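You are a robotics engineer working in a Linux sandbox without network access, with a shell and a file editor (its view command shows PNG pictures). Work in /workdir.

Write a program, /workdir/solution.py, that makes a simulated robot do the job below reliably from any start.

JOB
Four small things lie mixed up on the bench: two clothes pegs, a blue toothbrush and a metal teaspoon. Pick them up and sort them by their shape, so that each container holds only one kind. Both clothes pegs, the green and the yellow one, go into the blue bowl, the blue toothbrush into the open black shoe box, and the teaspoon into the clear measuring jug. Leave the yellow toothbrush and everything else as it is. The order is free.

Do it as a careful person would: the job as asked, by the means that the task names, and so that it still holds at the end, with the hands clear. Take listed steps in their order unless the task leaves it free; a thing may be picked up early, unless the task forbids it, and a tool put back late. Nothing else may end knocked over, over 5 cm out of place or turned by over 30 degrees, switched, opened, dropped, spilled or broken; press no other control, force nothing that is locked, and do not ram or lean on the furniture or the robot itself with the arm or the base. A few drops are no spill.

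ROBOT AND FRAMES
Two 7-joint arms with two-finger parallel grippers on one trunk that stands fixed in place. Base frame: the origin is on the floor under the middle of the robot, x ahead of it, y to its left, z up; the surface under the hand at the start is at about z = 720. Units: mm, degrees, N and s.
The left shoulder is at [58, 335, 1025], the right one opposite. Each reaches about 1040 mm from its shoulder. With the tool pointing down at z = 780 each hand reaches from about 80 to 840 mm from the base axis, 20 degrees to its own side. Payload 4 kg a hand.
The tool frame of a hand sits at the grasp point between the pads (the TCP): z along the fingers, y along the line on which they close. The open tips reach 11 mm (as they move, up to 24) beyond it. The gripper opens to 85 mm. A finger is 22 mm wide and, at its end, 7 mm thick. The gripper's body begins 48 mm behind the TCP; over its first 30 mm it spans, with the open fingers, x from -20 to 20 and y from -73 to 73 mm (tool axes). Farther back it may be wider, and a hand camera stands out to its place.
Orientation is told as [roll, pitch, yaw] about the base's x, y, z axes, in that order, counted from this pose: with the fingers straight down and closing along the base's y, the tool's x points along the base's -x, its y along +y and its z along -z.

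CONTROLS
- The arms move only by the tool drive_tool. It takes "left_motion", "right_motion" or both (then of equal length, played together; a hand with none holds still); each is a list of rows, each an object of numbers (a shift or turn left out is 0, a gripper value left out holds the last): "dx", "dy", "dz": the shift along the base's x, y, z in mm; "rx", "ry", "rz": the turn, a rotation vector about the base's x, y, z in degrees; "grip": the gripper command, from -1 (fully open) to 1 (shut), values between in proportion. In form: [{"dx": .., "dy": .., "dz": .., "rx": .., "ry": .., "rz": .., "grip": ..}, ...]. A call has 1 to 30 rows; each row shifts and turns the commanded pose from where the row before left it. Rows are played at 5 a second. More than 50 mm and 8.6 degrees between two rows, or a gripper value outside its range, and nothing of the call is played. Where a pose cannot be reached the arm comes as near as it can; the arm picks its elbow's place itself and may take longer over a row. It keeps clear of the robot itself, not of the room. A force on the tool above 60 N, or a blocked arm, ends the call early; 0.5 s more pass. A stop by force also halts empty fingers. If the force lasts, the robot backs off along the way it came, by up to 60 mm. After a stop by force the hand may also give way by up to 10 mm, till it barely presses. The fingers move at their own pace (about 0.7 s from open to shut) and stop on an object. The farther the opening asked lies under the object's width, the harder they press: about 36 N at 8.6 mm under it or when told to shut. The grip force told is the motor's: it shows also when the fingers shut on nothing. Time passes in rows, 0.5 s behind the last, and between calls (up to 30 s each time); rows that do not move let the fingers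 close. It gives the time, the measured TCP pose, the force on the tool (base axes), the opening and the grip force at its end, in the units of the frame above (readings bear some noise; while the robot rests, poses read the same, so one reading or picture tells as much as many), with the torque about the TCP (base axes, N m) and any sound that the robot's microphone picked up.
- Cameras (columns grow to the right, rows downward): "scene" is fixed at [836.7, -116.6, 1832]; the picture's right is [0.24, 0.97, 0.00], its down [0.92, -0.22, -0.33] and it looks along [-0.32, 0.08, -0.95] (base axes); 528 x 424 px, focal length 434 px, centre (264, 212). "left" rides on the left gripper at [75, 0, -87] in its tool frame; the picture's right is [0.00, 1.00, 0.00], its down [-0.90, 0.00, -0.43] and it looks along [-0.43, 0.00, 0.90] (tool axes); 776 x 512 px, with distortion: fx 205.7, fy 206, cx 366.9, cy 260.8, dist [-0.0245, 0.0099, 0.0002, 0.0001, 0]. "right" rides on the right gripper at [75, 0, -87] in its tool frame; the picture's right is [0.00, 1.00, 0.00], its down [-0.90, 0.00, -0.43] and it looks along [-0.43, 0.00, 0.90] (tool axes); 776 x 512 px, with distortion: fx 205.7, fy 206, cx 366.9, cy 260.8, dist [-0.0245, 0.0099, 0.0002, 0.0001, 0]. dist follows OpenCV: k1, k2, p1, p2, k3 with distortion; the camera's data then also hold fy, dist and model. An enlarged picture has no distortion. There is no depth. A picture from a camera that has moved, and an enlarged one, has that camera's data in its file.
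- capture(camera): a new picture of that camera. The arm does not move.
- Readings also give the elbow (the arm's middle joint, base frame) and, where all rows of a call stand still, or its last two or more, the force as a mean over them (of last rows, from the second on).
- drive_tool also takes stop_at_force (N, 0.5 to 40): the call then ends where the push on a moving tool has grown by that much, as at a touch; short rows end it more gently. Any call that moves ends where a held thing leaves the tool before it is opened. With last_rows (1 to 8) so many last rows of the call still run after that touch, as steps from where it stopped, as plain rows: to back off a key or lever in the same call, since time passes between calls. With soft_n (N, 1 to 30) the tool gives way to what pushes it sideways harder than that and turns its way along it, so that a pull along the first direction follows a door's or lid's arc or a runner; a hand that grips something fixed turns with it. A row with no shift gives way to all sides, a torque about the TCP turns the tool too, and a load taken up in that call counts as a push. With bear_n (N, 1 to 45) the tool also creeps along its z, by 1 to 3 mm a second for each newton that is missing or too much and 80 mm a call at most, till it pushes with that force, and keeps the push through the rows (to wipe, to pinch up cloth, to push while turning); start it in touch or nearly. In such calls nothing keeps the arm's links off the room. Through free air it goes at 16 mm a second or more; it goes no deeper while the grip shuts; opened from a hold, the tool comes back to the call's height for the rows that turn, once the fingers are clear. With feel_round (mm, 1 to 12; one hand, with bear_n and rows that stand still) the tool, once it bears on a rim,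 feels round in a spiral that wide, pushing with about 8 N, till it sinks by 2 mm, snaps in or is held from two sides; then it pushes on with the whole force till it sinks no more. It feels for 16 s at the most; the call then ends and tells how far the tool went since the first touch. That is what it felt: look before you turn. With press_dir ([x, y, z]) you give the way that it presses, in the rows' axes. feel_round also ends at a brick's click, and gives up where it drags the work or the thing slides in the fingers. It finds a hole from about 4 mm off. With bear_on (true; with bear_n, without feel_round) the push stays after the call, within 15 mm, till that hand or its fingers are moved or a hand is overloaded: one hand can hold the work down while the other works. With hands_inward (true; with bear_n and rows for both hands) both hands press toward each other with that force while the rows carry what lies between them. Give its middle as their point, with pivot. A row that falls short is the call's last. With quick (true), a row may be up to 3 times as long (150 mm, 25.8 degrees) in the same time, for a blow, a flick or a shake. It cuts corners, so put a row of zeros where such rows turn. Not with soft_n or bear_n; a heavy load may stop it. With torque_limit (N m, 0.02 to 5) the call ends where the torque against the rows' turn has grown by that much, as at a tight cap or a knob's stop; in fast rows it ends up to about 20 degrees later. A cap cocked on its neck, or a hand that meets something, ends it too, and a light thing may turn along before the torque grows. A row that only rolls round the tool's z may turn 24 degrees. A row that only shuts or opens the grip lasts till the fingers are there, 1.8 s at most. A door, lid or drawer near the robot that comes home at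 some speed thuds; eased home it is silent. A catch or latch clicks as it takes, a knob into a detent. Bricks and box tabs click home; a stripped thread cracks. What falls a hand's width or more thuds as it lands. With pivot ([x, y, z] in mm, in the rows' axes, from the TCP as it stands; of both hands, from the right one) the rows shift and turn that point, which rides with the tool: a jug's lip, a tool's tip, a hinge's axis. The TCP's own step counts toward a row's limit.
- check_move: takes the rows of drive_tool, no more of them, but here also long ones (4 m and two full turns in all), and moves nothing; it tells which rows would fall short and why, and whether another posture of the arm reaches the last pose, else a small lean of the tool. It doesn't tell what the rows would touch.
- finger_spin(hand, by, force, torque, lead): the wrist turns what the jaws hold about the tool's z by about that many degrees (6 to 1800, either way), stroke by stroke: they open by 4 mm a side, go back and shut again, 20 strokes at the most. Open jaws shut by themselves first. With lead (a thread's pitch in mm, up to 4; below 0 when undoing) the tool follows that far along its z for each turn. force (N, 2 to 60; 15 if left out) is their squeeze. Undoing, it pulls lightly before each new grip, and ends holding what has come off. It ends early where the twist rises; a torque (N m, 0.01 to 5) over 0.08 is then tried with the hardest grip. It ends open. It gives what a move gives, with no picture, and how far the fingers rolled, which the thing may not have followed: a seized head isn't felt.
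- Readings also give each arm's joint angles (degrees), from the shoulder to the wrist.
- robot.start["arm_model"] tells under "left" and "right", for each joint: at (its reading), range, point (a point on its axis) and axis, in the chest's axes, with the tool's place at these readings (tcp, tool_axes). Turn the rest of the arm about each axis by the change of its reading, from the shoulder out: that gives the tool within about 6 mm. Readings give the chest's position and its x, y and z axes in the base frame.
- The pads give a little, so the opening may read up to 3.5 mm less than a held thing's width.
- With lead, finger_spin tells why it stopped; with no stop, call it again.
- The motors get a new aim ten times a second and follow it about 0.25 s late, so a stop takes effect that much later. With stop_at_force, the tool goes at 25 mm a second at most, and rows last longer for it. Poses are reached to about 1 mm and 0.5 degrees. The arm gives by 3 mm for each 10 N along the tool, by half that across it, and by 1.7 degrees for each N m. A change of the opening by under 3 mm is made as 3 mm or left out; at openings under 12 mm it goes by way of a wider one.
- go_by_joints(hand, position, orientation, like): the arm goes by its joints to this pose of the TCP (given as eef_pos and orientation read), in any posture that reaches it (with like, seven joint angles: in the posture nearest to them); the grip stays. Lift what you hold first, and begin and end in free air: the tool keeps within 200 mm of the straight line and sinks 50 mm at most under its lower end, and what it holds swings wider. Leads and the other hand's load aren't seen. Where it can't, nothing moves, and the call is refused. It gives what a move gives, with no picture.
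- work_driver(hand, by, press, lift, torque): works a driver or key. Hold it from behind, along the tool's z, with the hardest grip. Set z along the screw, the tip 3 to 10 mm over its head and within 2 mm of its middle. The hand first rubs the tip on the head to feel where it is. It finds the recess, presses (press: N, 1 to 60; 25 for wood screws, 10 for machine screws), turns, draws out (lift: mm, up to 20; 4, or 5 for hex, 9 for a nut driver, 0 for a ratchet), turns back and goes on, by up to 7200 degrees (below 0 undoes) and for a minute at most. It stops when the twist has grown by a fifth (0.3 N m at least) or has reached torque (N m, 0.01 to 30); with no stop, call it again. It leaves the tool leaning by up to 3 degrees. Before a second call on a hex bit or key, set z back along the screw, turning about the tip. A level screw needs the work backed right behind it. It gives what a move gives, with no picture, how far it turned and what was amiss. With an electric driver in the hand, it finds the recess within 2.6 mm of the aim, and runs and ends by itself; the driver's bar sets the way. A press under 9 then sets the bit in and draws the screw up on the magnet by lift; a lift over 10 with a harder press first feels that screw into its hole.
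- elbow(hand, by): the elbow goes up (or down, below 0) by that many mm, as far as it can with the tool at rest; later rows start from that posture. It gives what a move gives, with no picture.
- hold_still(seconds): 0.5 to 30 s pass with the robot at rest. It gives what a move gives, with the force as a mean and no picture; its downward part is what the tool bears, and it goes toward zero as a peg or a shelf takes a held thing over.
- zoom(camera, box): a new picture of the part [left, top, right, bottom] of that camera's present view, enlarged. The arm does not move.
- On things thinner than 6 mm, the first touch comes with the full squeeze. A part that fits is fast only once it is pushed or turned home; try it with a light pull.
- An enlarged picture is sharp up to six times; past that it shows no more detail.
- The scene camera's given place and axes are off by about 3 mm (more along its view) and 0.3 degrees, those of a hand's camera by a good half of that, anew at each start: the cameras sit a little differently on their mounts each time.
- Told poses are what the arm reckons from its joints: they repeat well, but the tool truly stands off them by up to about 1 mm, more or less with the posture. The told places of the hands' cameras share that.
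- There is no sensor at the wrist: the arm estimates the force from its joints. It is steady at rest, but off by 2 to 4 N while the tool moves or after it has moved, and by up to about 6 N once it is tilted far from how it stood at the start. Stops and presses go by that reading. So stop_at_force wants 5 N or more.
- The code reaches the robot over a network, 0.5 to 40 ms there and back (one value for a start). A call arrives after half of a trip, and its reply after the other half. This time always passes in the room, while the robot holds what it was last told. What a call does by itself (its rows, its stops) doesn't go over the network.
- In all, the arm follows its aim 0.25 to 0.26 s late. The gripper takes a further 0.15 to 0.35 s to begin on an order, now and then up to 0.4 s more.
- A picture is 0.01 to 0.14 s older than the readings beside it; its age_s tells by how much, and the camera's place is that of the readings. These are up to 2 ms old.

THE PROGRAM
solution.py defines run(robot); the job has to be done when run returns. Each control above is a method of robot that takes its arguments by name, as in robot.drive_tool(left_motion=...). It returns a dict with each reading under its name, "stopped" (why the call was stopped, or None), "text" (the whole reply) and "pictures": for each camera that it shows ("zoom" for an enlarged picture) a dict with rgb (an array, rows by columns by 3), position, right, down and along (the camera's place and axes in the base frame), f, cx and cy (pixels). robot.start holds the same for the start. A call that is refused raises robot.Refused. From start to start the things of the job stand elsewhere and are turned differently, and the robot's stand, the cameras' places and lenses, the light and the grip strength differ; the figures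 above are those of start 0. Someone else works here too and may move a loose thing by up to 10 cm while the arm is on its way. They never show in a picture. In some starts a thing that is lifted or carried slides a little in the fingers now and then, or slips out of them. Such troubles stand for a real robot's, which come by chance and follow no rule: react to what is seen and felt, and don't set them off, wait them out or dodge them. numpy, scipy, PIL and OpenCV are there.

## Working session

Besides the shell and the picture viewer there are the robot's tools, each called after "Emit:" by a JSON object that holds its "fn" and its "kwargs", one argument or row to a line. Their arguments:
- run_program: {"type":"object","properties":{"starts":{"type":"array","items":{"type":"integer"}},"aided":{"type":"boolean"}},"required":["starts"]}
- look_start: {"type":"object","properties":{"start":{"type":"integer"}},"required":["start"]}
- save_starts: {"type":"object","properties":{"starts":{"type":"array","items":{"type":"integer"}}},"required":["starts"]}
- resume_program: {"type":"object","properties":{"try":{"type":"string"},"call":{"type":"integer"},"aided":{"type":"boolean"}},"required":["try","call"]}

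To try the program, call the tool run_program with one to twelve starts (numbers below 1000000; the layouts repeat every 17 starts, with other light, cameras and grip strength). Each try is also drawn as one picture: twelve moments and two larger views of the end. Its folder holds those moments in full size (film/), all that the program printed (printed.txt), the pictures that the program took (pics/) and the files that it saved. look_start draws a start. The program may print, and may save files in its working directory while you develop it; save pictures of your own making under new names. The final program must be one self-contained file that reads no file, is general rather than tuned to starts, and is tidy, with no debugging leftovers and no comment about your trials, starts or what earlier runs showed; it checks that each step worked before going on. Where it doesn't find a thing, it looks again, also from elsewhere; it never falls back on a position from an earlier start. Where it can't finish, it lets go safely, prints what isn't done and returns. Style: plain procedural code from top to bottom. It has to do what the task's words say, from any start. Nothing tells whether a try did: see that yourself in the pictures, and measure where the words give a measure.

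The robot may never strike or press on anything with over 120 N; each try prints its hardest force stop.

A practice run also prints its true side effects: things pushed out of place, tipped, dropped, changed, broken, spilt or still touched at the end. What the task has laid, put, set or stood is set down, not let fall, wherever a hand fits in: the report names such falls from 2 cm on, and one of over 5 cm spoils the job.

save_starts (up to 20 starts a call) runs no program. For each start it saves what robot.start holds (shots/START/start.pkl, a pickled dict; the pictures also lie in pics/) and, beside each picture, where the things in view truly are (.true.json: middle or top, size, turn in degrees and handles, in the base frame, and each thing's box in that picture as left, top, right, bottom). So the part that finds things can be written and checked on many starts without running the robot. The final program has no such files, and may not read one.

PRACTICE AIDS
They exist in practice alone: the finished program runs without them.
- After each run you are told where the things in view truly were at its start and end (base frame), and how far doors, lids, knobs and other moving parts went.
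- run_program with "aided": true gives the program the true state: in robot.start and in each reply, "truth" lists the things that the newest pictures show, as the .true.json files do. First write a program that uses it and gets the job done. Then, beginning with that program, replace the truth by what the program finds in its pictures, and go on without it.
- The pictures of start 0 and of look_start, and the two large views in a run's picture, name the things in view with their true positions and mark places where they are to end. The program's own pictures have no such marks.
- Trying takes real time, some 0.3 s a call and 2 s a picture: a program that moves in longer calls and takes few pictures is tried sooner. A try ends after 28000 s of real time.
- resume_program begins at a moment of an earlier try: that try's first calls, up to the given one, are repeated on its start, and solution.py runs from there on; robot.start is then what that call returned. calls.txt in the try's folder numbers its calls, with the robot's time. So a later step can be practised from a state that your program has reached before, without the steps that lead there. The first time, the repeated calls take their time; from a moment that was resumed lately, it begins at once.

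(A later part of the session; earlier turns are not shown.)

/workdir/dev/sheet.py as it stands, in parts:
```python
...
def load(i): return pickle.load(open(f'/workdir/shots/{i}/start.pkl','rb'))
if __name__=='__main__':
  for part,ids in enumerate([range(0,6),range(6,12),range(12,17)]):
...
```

View /workdir/dev/sheet0.png

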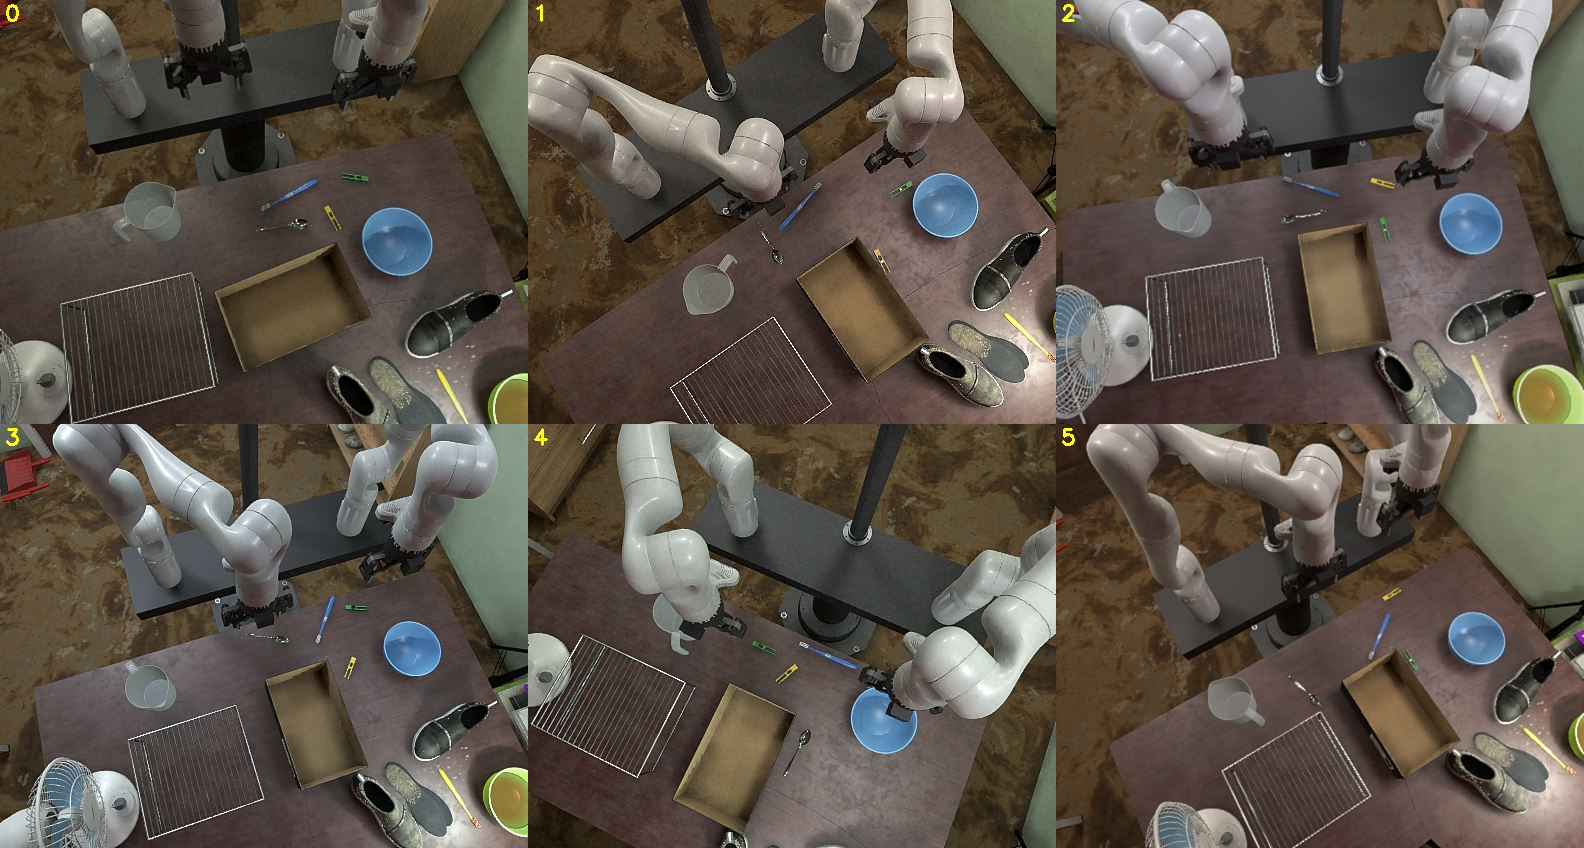

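View /workdir/dev/sheet1.png

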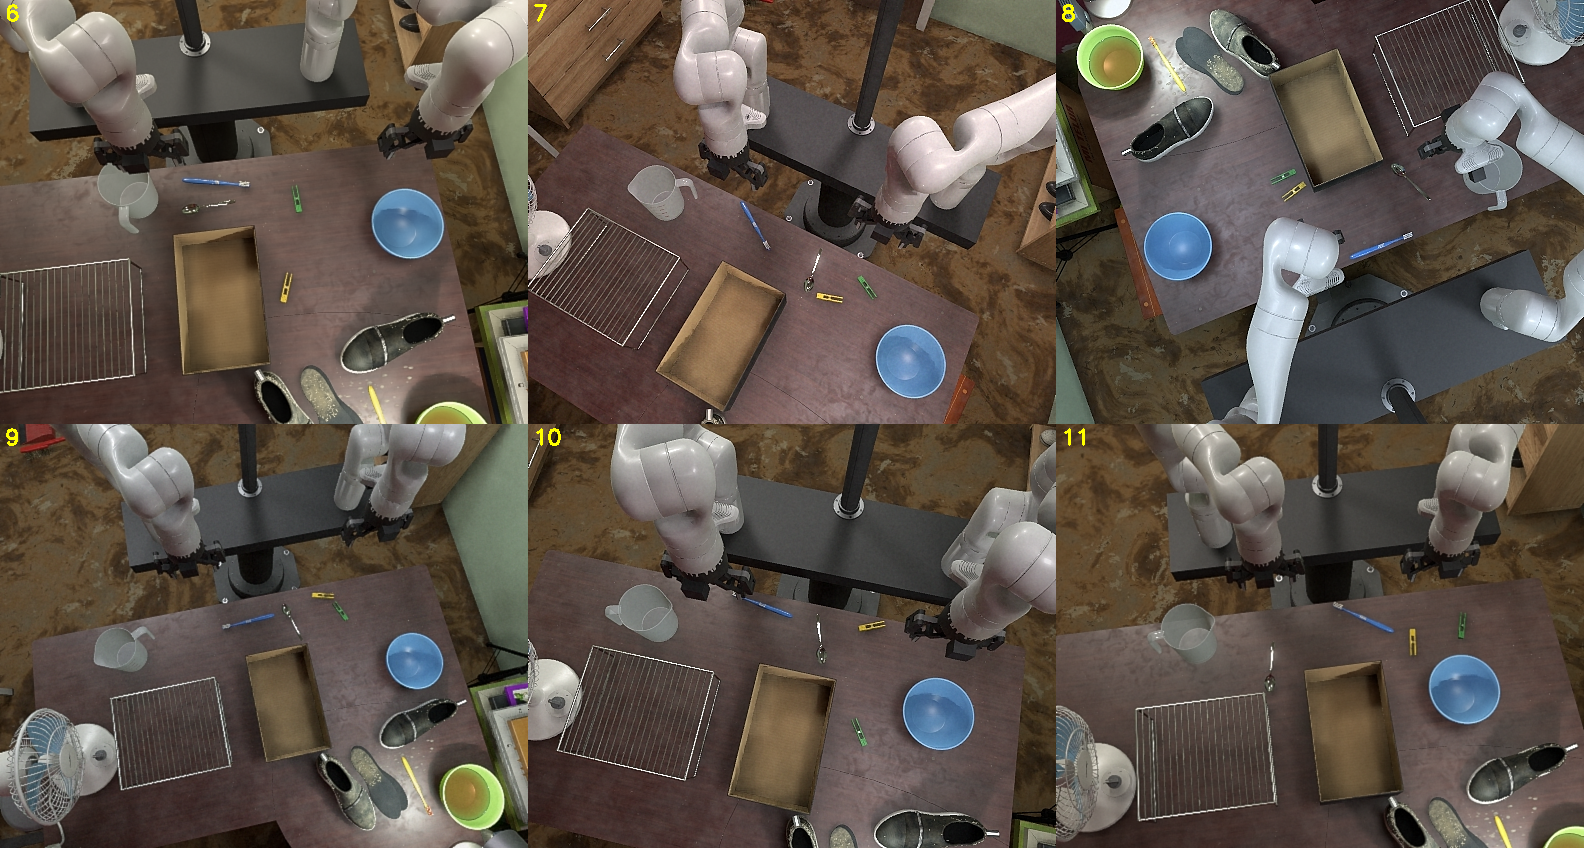

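View /workdir/dev/sheet2.png

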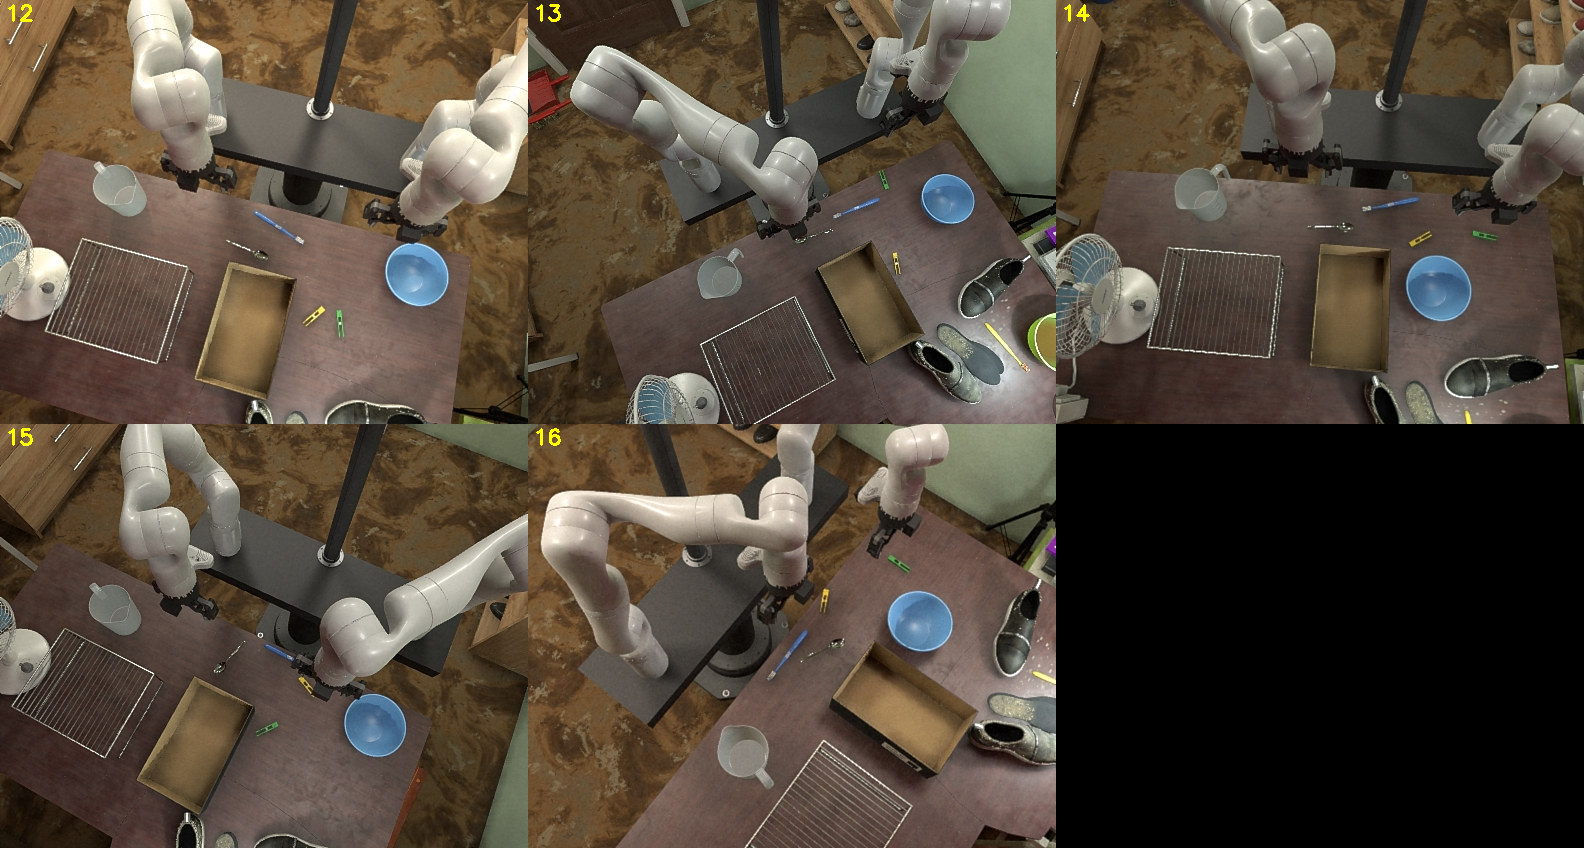

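```bash
cd /workdir; cat > solution.py <<'E'
import numpy as np
from scipy.spatial.transform import Rotation as Rot
R0=np.diag([-1.,1,-1])
def pose(s,h): return np.array(s[h+'_eef_pos']), Rot.from_euler('xyz',s[h+'_orientation'],degrees=True).as_matrix()@R0
def proj(c,P):
    d=np.asarray(P,float)-c['position']; z=d@c['along']
    return np.array([c['cx']+c['f']*(d@c['right'])/z, c['cy']+c['f']*(d@c['down'])/z])
def run(robot):
    st=[robot.start]
    def move(h,p,R,grip=None,**kw):
        p0,Ra=pose(st[0],h); d=np.array(p)-p0; rv=Rot.from_matrix(R@Ra.T).as_rotvec(degrees=True)
        n=int(max(1,np.ceil(np.linalg.norm(d)/40),np.ceil(np.linalg.norm(rv)/8)))
        rows=[dict(zip(['dx','dy','dz','rx','ry','rz'],map(float,np.r_[d,rv]/n))) for _ in range(n)]
        if grip is not None: rows[0]['grip']=grip
        st[0]=robot.drive_tool(**{h+'_motion':rows},**kw); print(st[0]['text'],list(st[0].get('pictures',{})),'\n')
    def zoomat(cam,P,r):
        c=robot.capture(camera=cam)['pictures'][cam]
        u=proj(c,P); H,W=c['rgb'].shape[:2]
        z=robot.zoom(camera=cam,box=[int(max(0,u[0]-r)),int(max(0,u[1]-r)),int(min(W,u[0]+r)),int(min(H,u[1]+r))])
        print(z['text'],{k:(v.shape if k=='rgb' else v) for k,v in z['pictures']['zoom'].items()})
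    z=robot.zoom(camera='scene',box=[100,140,440,380]); print(z['text'],z.keys(),z['pictures']['zoom']['rgb'].shape)
    z=robot.zoom(camera='scene',box=[240,160,380,260]); print(z['text'],z['pictures']['zoom']['rgb'].shape)
    print(robot.check_move(left_motion=[dict(dx=100,rz=-90),dict(dx=600)]))
    print(robot.check_move(left_motion=[dict(dx=100,rz=90)]))
    move('left',[470,150,900],R0,grip=0.3)
    zoomat('left',[429,240,725],50); zoomat('left',[530,142,725],50)
    move('left',[420,350,1100],R0)
    move('right',[470,20,900],R0,grip=0.0)
    zoomat('right',[521,8,725],80); zoomat('right',[438,49,725],90)
    move('right',[470,-100,1000],R0,grip=1)
    move('right',[470,-316,1000],R0)
    zoomat('right',[438,-316,820],130)
    move('right',[400,-100,1050],R0,grip=0.5)
    Rl=Rot.from_euler('x',-70,degrees=True).as_matrix()@R0
    move('left',[400,200,1100],Rl)
    zoomat('left',[400,-100,1130],130)
    move('right',[400,-100,1050],Rot.from_euler('z',-90,degrees=True).as_matrix()@R0)
    zoomat('left',[400,-100,1130],130)
E
```

```text
(no output)
```

Emit:
{"fn": "run_program", "kwargs": {
  "starts": [0],
  "aided": true
}}

```text
start 0: the program ran to its end; ended at 18 s after 26 calls; force stops 0; side effects: none; picture: runs/002_start0/film.png
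truly, at the start (base frame, mm): clothes peg middle [429.0, 240.0, 725.0], turned 67.0 degrees; rinsing bowl middle [644.0, 263.0, 762.0], turned 7.0 degrees; clothes peg middle [530.0, 142.0, 725.0], turned -169.0 degrees; spare toothbrush middle [438.0, 49.0, 728.0], turned -74.0 degrees; shoe box middle [735.0, -29.0, 778.0], turned 98.0 degrees; teaspoon middle [521.0, 8.0, 727.0], turned 85.0 degrees; measuring jug middle [438.0, -316.0, 792.0], turned -70.0 degrees; peg arm middle [438.0, 244.0, 725.0], turned to -0.0 degrees (shut 0.0, open 13.0); peg arm middle [522.0, 147.0, 725.0], turned to -0.0 degrees (shut 0.0, open 13.0)
truly, at the end (base frame, mm): clothes peg middle [429.0, 240.0, 725.0], turned 67.0 degrees; rinsing bowl middle [644.0, 263.0, 762.0], turned 7.0 degrees; clothes peg middle [530.0, 142.0, 725.0], turned -169.0 degrees; spare toothbrush middle [438.0, 49.0, 728.0], turned -74.0 degrees; shoe box middle [735.0, -29.0, 778.0], turned 98.0 degrees; teaspoon middle [521.0, 8.0, 727.0], turned 85.0 degrees; measuring jug middle [438.0, -316.0, 792.0], turned -70.0 degrees; peg arm middle [438.0, 244.0, 725.0], turned to -0.0 degrees (shut 0.0, open 13.0); peg arm middle [522.0, 147.0, 725.0], turned to -0.0 degrees (shut 0.0, open 13.0)
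truly, parts that move: peg arm turns from 0 (shut) to 13 (open) degrees: -0 at the start, -0 to -0 on the way, -0 at the end; peg arm turns from 0 (shut) to 13 (open) degrees: -0 at the start, -0 to -0 on the way, -0 at the end; desk fan vanes turns from 0 (shut) to 180 (open) degrees: 0 at the start, 0 to 0 on the way, 0 at the end
-0.11, -0.04]
right_gripper_width: 20.8
right_finger_force: 0.1
right_joint angles: [20.8, 15.8, -17.9, 88.2, 5.2, 77.2, 140.8]
right_elbow: [166.9, -295.0, 1429.9]
right joints allow a turn about the tool's z of: [330.0, -40.0]
chest position: [-0.0, -0.1, 1024.7]
chest axes: [[1.0, 0.0, 0.0], [0.0, 1.0, 0.0], [0.0, 0.0, 1.0]] [] 

t: 14.5
left_eef_pos: [400.0, 199.5, 1099.5]
left_orientation: [-70.0, 0.3, -0.1]
left_contact_force: [0.3, 1.9, -2.7]
left_wrist_torque: [-0.52, 0.02, 0.06]
left_gripper_width: 30.0
left_finger_force: 0.1
left_joint angles: [-71.5, 68.7, -102.0, 111.0, 4.0, 52.2, 159.3]
left_elbow: [170.9, 704.2, 1184.2]
right_eef_pos: [399.8, -100.0, 1049.3]
right_orientation: [-0.3, 0.2, 0.0]
right_contact_force: [-2.1, 1.9, 1.6]
right_wrist_torque: [-0.28, -0.23, -0.05]
right_gripper_width: 20.8
right_finger_force: 0.0
right_joint angles: [20.6, 15.7, -17.9, 88.3, 5.0, 77.1, 141.1]
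right_elbow: [167.0, -296.0, 1430.1]
left joints allow a turn about the tool's z of: [80.0, -360.0]
chest position: [-0.0, -0.1, 1024.7]
chest axes: [[1.0, 0.0, 0.0], [0.0, 1.0, 0.0], [0.0, 0.0, 1.0]] [] 

1.95 times; it has an f, cx and cy of its own {'position': array([ 325.3,  281.6, 1130. ]), 'right': array([-0.0042,  0.342 , -0.9397]), 'down': array([0.9051, 0.401 , 0.1418]), 'along': array([ 0.4254, -0.8499, -0.3111]), 'f': 400.4, 'cx': 538.1, 'cy': 354.6, 'age_s': 0.043, 'rgb': (513, 776, 3)}
t: 17.5
left_eef_pos: [400.0, 199.5, 1099.5]
left_orientation: [-70.0, 0.3, -0.1]
left_contact_force: [-0.4, 1.9, -2.8]
left_wrist_torque: [-0.62, -0.08, 0.16]
left_gripper_width: 30.0
left_finger_force: 0.0
left_joint angles: [-71.5, 68.7, -102.0, 111.0, 4.0, 52.2, 159.3]
left_elbow: [170.9, 704.2, 1184.2]
right_eef_pos: [399.8, -99.7, 1050.8]
right_orientation: [-0.2, 0.0, -90.2]
right_contact_force: [-1.1, 0.3, 2.0]
right_wrist_torque: [-0.19, -0.08, -0.31]
right_gripper_width: 20.8
right_finger_force: 0.0
right_joint angles: [30.2, 14.6, -4.8, 88.6, 1.1, 76.9, 54.7]
right_elbow: [154.0, -280.9, 1432.0]
right joints allow a turn about the tool's z of: [240.0, -130.0]
chest position: [-0.0, -0.1, 1024.7]
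chest axes: [[1.0, 0.0, 0.0], [0.0, 1.0, 0.0], [0.0, 0.0, 1.0]] [] 

1.95 times; it has an f, cx and cy of its own {'position': array([ 325.3,  281.6, 1130.1]), 'right': array([-0.0042,  0.3421, -0.9396]), 'down': array([0.905 , 0.401 , 0.1419]), 'along': array([ 0.4254, -0.8498, -0.3113]), 'f': 400.4, 'cx': 538.1, 'cy': 354.6, 'age_s': 0.054, 'rgb': (513, 776, 3)}
```

```bash
cd /workdir; ls runs runs/002_start0 runs/002_start0/pics; head -c 6000 runs/002_start0/printed.txt; cat runs/002_start0/calls.txt | cut -c1-200
```

```text
runs:
002_start0

runs/002_start0:
calls.txt
film
film.png
pics
printed.txt
solution.py

runs/002_start0/pics:
000_left.json
000_left.png
000_right.json
000_right.png
000_scene.json
000_scene.png
001_zoom.json
001_zoom.png
002_zoom.json
002_zoom.png
006_left.json
006_left.png
007_zoom.json
007_zoom.png
008_left.json
008_left.png
009_zoom.json
009_zoom.png
013_right.json
013_right.png
014_zoom.json
014_zoom.png
015_right.json
015_right.png
016_zoom.json
016_zoom.png
019_right.json
019_right.png
020_zoom.json
020_zoom.png
024_left.json
024_left.png
025_zoom.json
025_zoom.png
028_left.json
028_left.png
029_zoom.json
029_zoom.png
1.55 times; it has an f, cx and cy of its own dict_keys(['stopped', 'text', '1.55 times; it has an f, cx and cy of its own', 'truth', 'pictures']) (424, 528, 3)
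3.77 times; it has an f, cx and cy of its own (424, 528, 3)
{'stopped': None, 'text': 'left hand would fall short: row 1, 2 (row 1: joint 6, 7 at its end (1 is at the shoulder); short by 32.0 mm and 28.0 degrees; no clear posture reaches the last pose from here)', 'left hand would fall short': 'row 1, 2 (row 1: joint 6, 7 at its end (1 is at the shoulder); short by 32.0 mm and 28.0 degrees; no clear posture reaches the last pose from here)', 'truth': [{'name': 'clothes peg', 'centre': [429.0, 240.0, 725.0], 'size': [72.0, 9.0, 10.0], 'yaw': 67.0, 'tilt': 0, 'foot_top_z': [720.0, 730.0]}, {'name': 'rinsing bowl', 'centre': [644.0, 263.0, 762.0], 'size': [167.0, 167.0, 84.0], 'yaw': 7.0, 'tilt': 0, 'foot_top_z': [720.0, 804.0]}, {'name': 'clothes peg', 'centre': [530.0, 142.0, 725.0], 'size': [72.0, 9.0, 10.0], 'yaw': -169.0, 'tilt': 0, 'foot_top_z': [720.0, 730.0]}, {'name': 'spare toothbrush', 'centre': [438.0, 49.0, 728.0], 'size': [179.0, 14.0, 16.0], 'yaw': -74.0, 'tilt': 1, 'foot_top_z': [718.0, 737.0]}, {'name': 'shoe box', 'centre': [735.0, -29.0, 778.0], 'size': [311.0, 191.0, 116.0], 'yaw': 98.0, 'tilt': 0, 'foot_top_z': [720.0, 836.0]}, {'name': 'teaspoon', 'centre': [521.0, 8.0, 727.0], 'size': [140.0, 29.0, 14.0], 'yaw': 85.0, 'tilt': 0, 'foot_top_z': [720.0, 734.0], 'handles': [[519.0, -11.0, 727.0]]}, {'name': 'measuring jug', 'centre': [438.0, -316.0, 792.0], 'size': [173.0, 120.0, 145.0], 'yaw': -70.0, 'tilt': 0, 'foot_top_z': [720.0, 865.0], 'handles': [[465.0, -391.0, 800.0]]}, {'name': 'peg arm', 'centre': [438.0, 244.0, 725.0], 'moves': 'turns', 'axis': [0.0, 0.0, -1.0], 'pivot': [431.0, 239.0, 725.0], 'now': -0.0, 'shut_open': [0.0, 13.0]}, {'name': 'peg arm', 'centre': [522.0, 147.0, 725.0], 'moves': 'turns', 'axis': [0.0, 0.0, -1.0], 'pivot': [530.0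, 144.0, 725.0], 'now': -0.0, 'shut_open': [0.0, 13.0]}], 'pictures': {}}
{'stopped': None, 'text': 'every row is in reach', 'every row is in reach': '', 'truth': [{'name': 'clothes peg', 'centre': [429.0, 240.0, 725.0], 'size': [72.0, 9.0, 10.0], 'yaw': 67.0, 'tilt': 0, 'foot_top_z': [720.0, 730.0]}, {'name': 'rinsing bowl', 'centre': [644.0, 263.0, 762.0], 'size': [167.0, 167.0, 84.0], 'yaw': 7.0, 'tilt': 0, 'foot_top_z': [720.0, 804.0]}, {'name': 'clothes peg', 'centre': [530.0, 142.0, 725.0], 'size': [72.0, 9.0, 10.0], 'yaw': -169.0, 'tilt': 0, 'foot_top_z': [720.0, 730.0]}, {'name': 'spare toothbrush', 'centre': [438.0, 49.0, 728.0], 'size': [179.0, 14.0, 16.0], 'yaw': -74.0, 'tilt': 1, 'foot_top_z': [718.0, 737.0]}, {'name': 'shoe box', 'centre': [735.0, -29.0, 778.0], 'size': [311.0, 191.0, 116.0], 'yaw': 98.0, 'tilt': 0, 'foot_top_z': [720.0, 836.0]}, {'name': 'teaspoon', 'centre': [521.0, 8.0, 727.0], 'size': [140.0, 29.0, 14.0], 'yaw': 85.0, 'tilt': 0, 'foot_top_z': [720.0, 734.0], 'handles': [[519.0, -11.0, 727.0]]}, {'name': 'measuring jug', 'centre': [438.0, -316.0, 792.0], 'size': [173.0, 120.0, 145.0], 'yaw': -70.0, 'tilt': 0, 'foot_top_z': [720.0, 865.0], 'handles': [[465.0, -391.0, 800.0]]}, {'name': 'peg arm', 'centre': [438.0, 244.0, 725.0], 'moves': 'turns', 'axis': [0.0, 0.0, -1.0], 'pivot': [431.0, 239.0, 725.0], 'now': -0.0, 'shut_open': [0.0, 13.0]}, {'name': 'peg arm', 'centre': [522.0, 147.0, 725.0], 'moves': 'turns', 'axis': [0.0, 0.0, -1.0], 'pivot': [530.0, 144.0, 725.0], 'now': -0.0, 'shut_open': [0.0, 13.0]}], 'pictures': {}}
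t: 1.9
left_eef_pos: [470.3, 150.0, 899.8]
left_orientation: [0.2, 0.2, 0.1]
left_contact_force: [-1.4, -0.7, 0.7]
left_wrist_torque: [-0.02, -0.21, 0.34]
left_gripper_width: 30.0
left_finger_force: 0.2
left_joint angles: [-7.3, 37.2, -48.8, 97.4, 31.6, 60.4, 127.9]
left_elbow: [308.0, 369.0, 1363.0]
right_eef_pos: [362.8, -99.3, 1167.4]
right_orientation: [0.1, -0.1, 0.0]
right_contact_force: [-0.8, 0.4, 0.2]
right_wrist_torque: [-0.06, -0.11, -0.08]
right_gripper_width: 85.2
right_finger_force: 0.1
right_joint angles: [31.7, 9.5, -6.9, 73.8, 1.1, 96.7, 141.7]
right_elbow: [122.1, -298.1, 1439.9]
left joints allow a turn about the tool's z of: [80.0, -360.0]
chest position: [-0.0, -0.1, 1024.7]
chest axes: [[1.0, 0.0, -0.0001], [0.0, 1.0, 0.0], [0.0001, 0.0, 1.0]] [] 

5.06 times; it has an f, cx and cy of its own {'position': array([395.8, 149.4, 987.7]), 'right': array([0.001 , 1.    , 0.0025]), 'down': array([ 0.9042, -0.002 ,  0.4271]), 'along': array([ 0.4271,  0.0018, -0.9042]), 'f': 1041.4, 'cx': 13.9, 'cy': 603.0, 'age_s': 0.047, 'rgb': (513, 776, 3)}
5.12 times; it has an f, cx and cy of its own {'position': array([395.8, 149.3, 987.9]), 'right': array([0.0012, 1.    , 0.0024]), 'down': array([ 0.9039, -0.0021,  0.4278]), 'along': array([ 0.4278,  0.0016, -0.9039]), 'f': 1052.7, 'cx': 418.2, 'cy': 229.7, 'age_s': 0.024, 'rgb': (513, 776, 3)}
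t: 4.2
left_eef_pos: [419.1, 350.2, 1101.0]
left_orientation: [-0.1, -0.5, 0.0]
left_contact_force: [-0.1, -2.0, 0.0]
left_wrist_torque: [0.36, -0.11, 0.19]
left_gripper_width: 30.0
left_finger_force: 0.1
left_joint angles: [-53.4, 13.6, -62.8, 88.5, 12.1, 84.8, 170.3]
left_elbow: [109.0, 411.1, 1434.9]
right_eef_pos: [362.7, -99.3, 1167.4]
right_orientation: [0.1, -0.1, 0.0]
right_contact_force: [-1.6, 0.2, -0.5]
right_wrist_torque: [-0.14, -0.27, -0.17]
right_gripper_width: 85.2
right_finger_force: 0.0
right_joint angles: [31.6, 9.6, -6.9, 73.8, 1.1, 96.7, 141.7]
right_elbow: [122.1, -298.1, 1439.9]
left joints allow a turn about the tool's z of: [50.0, -350.0]
chest position: [-0.1, -0.1, 1024.7]
chest axes: [[1.0, 0.0, 0.0001], [0.0, 1.0, 0.0], [-0.0001, 0.0, 1.0]] [] 

t: 6.3
left_eef_pos: [419.3, 350.1, 1100.5]
left_orientation: [0.0, -0.3, 0.0]
left_contact_force: [-0.6, -1.7, 0.2]
left_wrist_torque: [0.14, -0.12, 0.33]
left_gripper_width: 30.0
left_finger_force: 0.0
left_joint angles: [-53.0, 13.8, -62.7, 88.4, 12.4, 84.9, 170.0]
left_elbow: [109.9, 410.9, 1 0.1 s zoom
2 0.1 s zoom
3 0.2 s check_move
4 0.2 s check_move
5 1.9 s drive_tool
6 1.9 s capture
7 2.0 s zoom
8 2.0 s capture
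9 2.1 s zoom
10 4.2 s drive_tool
11 6.3 s drive_tool
12 6.3 s capture
13 6.4 s zoom
14 6.4 s capture
15 6.5 s zoom
16 7.8 s drive_tool
17 9.6 s drive_tool
18 9.6 s capture
19 9.7 s zoom
20 11.4 s drive_tool
21 14.5 s drive_tool
22 14.5 s capture
23 14.5 s zoom
24 17.5 s drive_tool
25 17.5 s capture
26 17.5 s zoom
```

View /workdir/runs/002_start0/film.png

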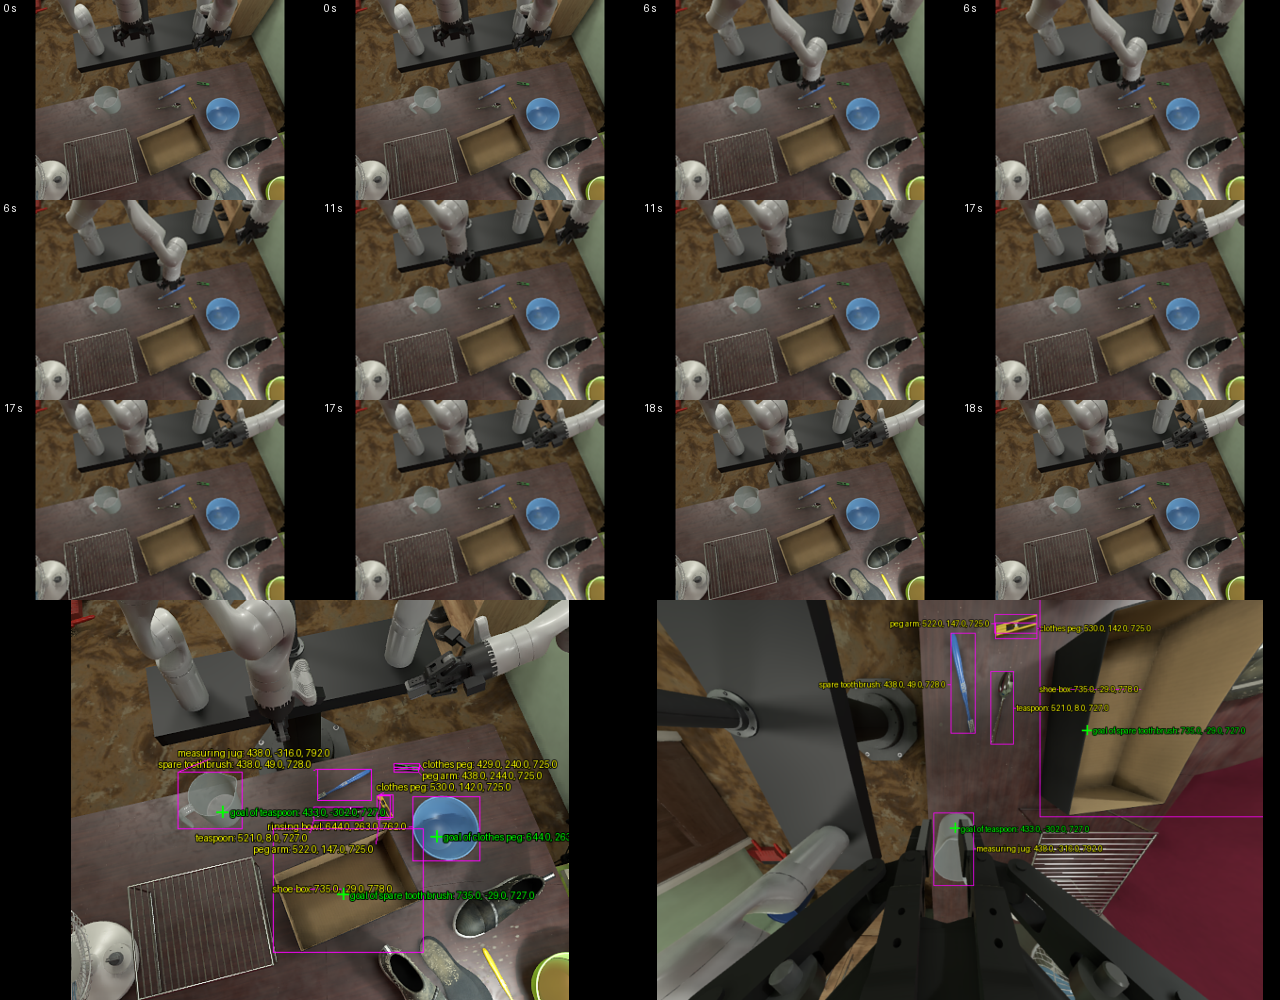

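```bash
cd /workdir; cat > dev/mont.py <<'E'
import sys,cv2,numpy as np
def mont(ims,cols,out,scale=1.0):
    h=max(i.shape[0] for i in ims); w=max(i.shape[1] for i in ims)
    P=[]
    for i in ims:
        if i.ndim==2: i=cv2.cvtColor(i,cv2.COLOR_GRAY2BGR)
        c=np.zeros((h,w,3),np.uint8); c[:i.shape[0],:i.shape[1]]=i; P.append(c)
    while len(P)%cols: P.append(np.zeros((h,w,3),np.uint8))
    m=np.vstack([np.hstack(P[i:i+cols]) for i in range(0,len(P),cols)])
    if scale!=1: m=cv2.resize(m,None,fx=scale,fy=scale,interpolation=cv2.INTER_AREA)
    cv2.imwrite(out,m)
if __name__=='__main__':
    out,cols,scale=sys.argv[1],int(sys.argv[2]),float(sys.argv[3])
    ims=[]
    for f in sys.argv[4:]:
        i=cv2.imread(f); cv2.putText(i,'/'.join(f.split('/')[-3:]).replace('pics/',''),(4,16),0,0.5,(0,255,255),1); ims.append(i)
    mont(ims,cols,out,scale)
E
P=runs/002_start0/pics; python3 dev/mont.py dev/a.png 2 1 $P/007_zoom.png $P/009_zoom.png $P/014_zoom.png $P/016_zoom.png; python3 dev/mont.py dev/b.png 2 1 $P/020_zoom.png $P/025_zoom.png $P/029_zoom.png $P/013_right.png;  python3 dev/mont.py dev/c.png 2 1 $P/001_zoom.png $P/002_zoom.png
```

```text
(no output)
```

View /workdir/dev/a.png

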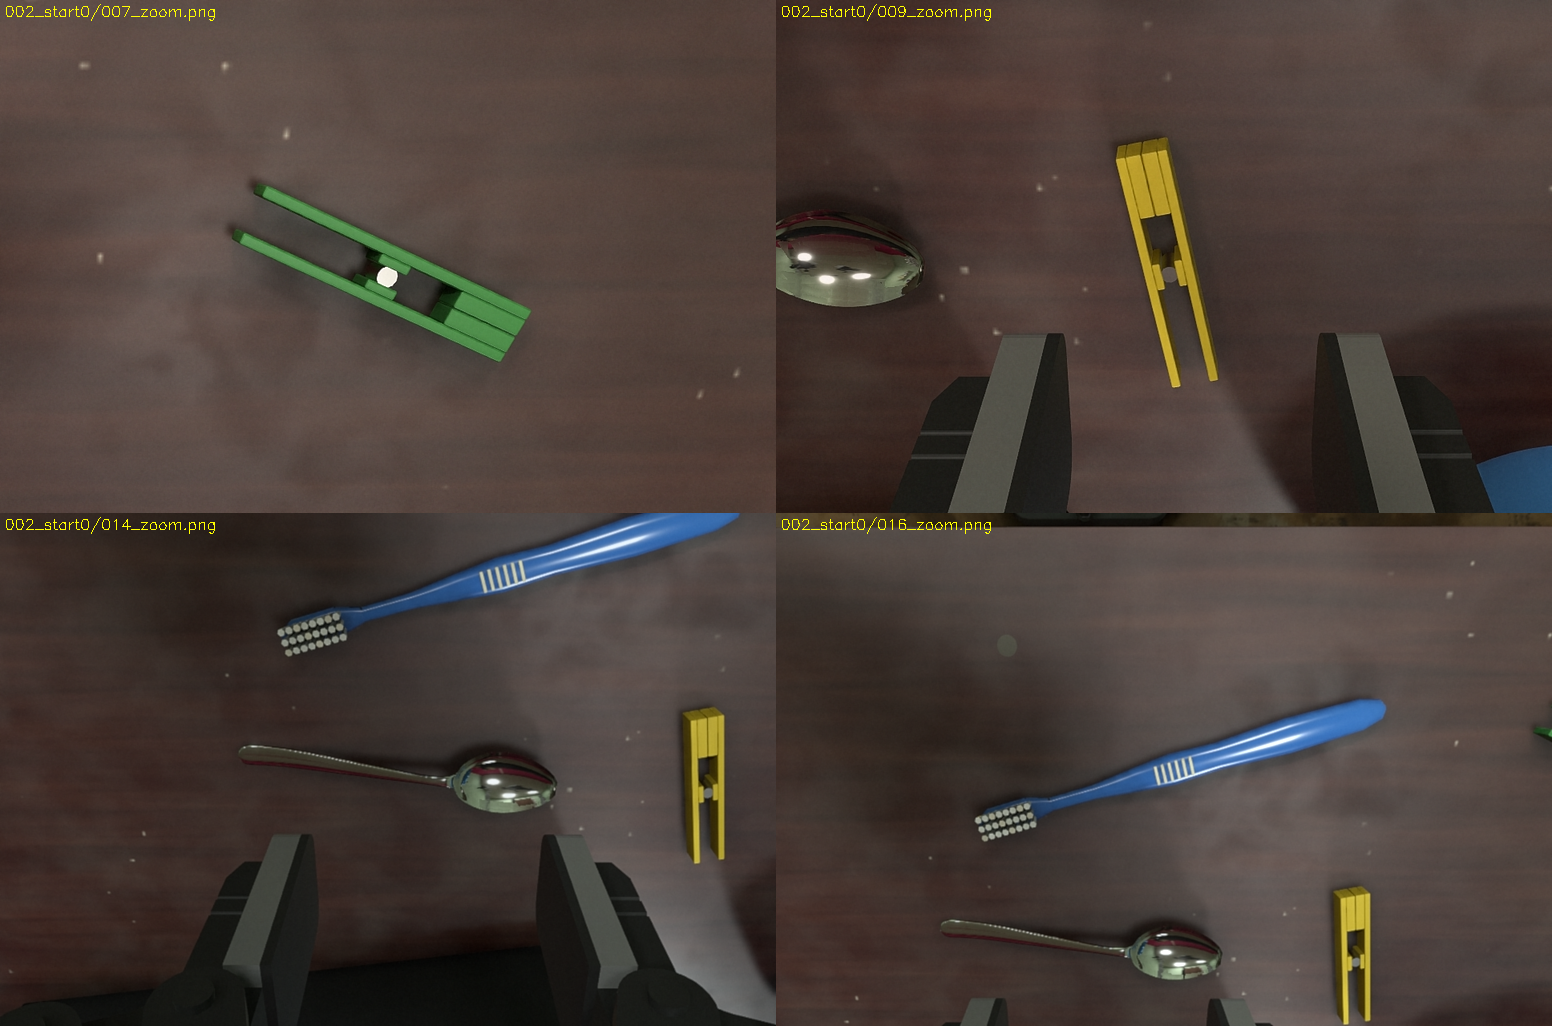

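View /workdir/dev/b.png

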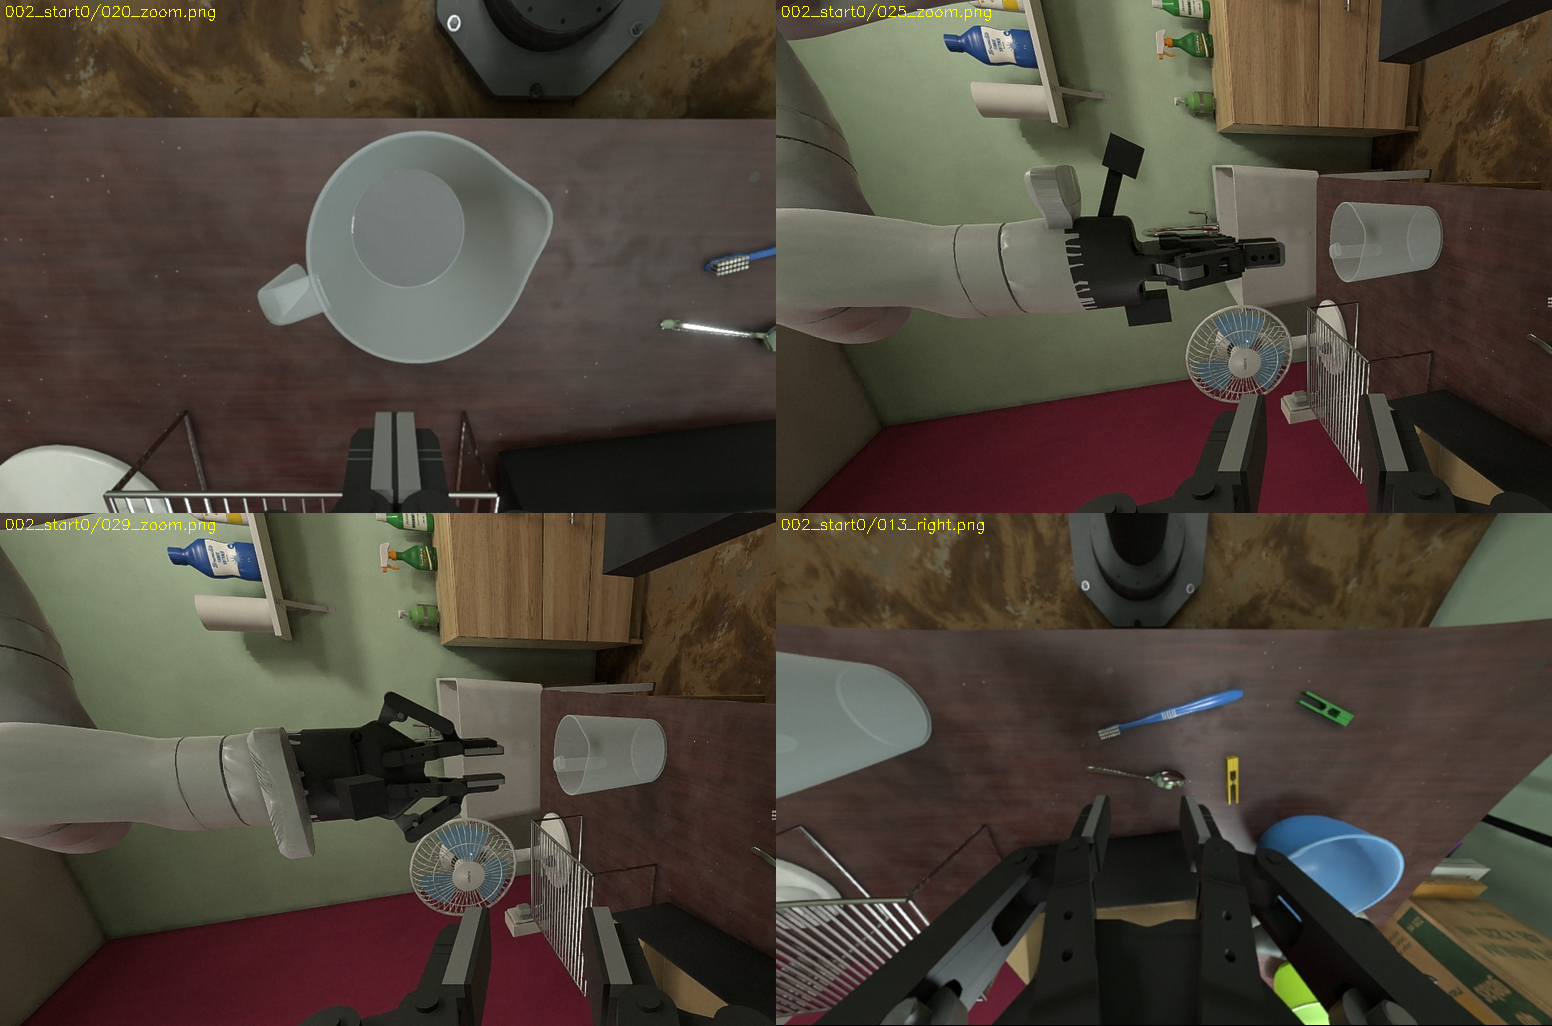

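View /workdir/dev/c.png

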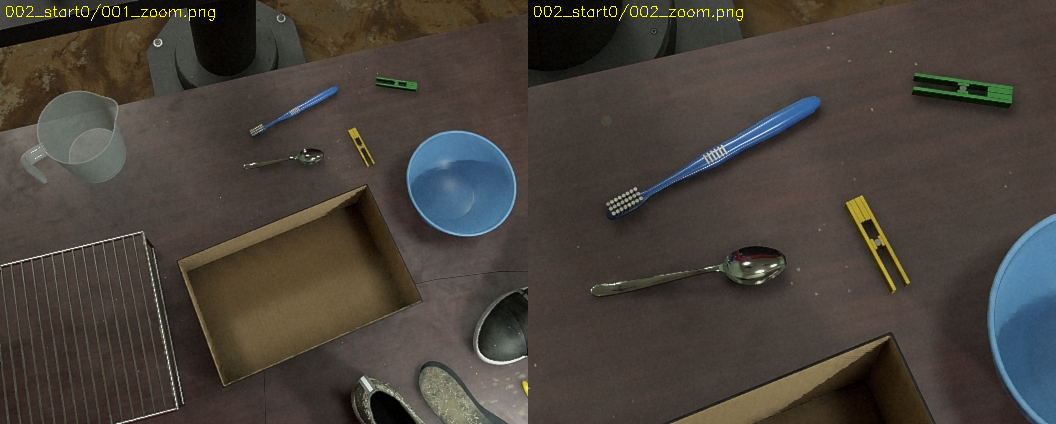

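```bash
cd /workdir; cat > dev/util.py <<'E'
import json,cv2,numpy as np,pickle,glob
from mont import mont
def loadpic(f):
    c=json.load(open(f.replace('.png','.json')))
    c={k:(np.array(v,float) if isinstance(v,list) else v) for k,v in c.items()}
    c['rgb']=cv2.imread(f)[:,:,::-1].copy(); return c
def proj(c,P):
    d=np.asarray(P,float)-c['position']; z=d@c['along']
    x=(d@c['right'])/z; y=(d@c['down'])/z
    if 'dist' in c:
        k1,k2,p1,p2,k3=c['dist']; r=x*x+y*y; k=1+k1*r+k2*r*r+k3*r**3
        x,y=x*k+2*p1*x*y+p2*(r+2*x*x), y*k+p1*(r+2*y*y)+2*p2*x*y
    return np.stack([c['cx']+c['f']*x,c['cy']+c.get('fy',c['f'])*y],-1)
def plane(c,o,a,b,ra,rb,s,grid=10):
    A,B=np.meshgrid(np.arange(ra[0],ra[1],1/s),np.arange(rb[0],rb[1],1/s))
    uv=proj(c,np.array(o)+A[...,None]*np.array(a)+B[...,None]*np.array(b)).astype(np.float32)
    im=cv2.remap(c['rgb'][:,:,::-1],uv[...,0],uv[...,1],cv2.INTER_CUBIC)
    if grid:
        im=(255*(im/255.)**0.6).astype(np.uint8); ov=im.copy()
        for x in range(ra[0],ra[1],grid):
            cv2.line(ov,(int((x-ra[0])*s),0),(int((x-ra[0])*s),5000),(0,255,255) if x%50==0 else (255,255,255),1)
            if x%(2*grid)==0: cv2.putText(im,str(x),(int((x-ra[0])*s),12),0,0.35,(0,0,255)); cv2.putText(ov,str(x),(int((x-ra[0])*s),12),0,0.35,(0,0,255))
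        for y in range(rb[0],rb[1],grid):
            cv2.line(ov,(0,int((y-rb[0])*s)),(5000,int((y-rb[0])*s)),(0,255,255) if y%50==0 else (255,255,255),1)
            if y%(2*grid)==0: cv2.putText(im,str(y),(0,int((y-rb[0])*s)),0,0.35,(0,0,255)); cv2.putText(ov,str(y),(0,int((y-rb[0])*s)),0,0.35,(0,0,255))
        im=cv2.addWeighted(im,0.75,ov,0.25,0)
    return im
E
cd dev; python3 -c "
from util import *
P='../runs/002_start0/pics/'
a=plane(loadpic(P+'025_zoom.png'),[399.8,-100,1049.3],[-1,0,0],[0,0,-1],(-80,120),(-260,40),3)
b=plane(loadpic(P+'029_zoom.png'),[399.8,-99.7,1050.8],[1,0,0],[0,0,-1],(-100,100),(-260,40),3)
j=plane(loadpic(P+'025_zoom.png'),[433,-302,720],[1,0,0],[0,0,-1],(-80,80),(-170,20),3)
mont([a,b,j],3,'a.png')"
```

```text
(no output)
```

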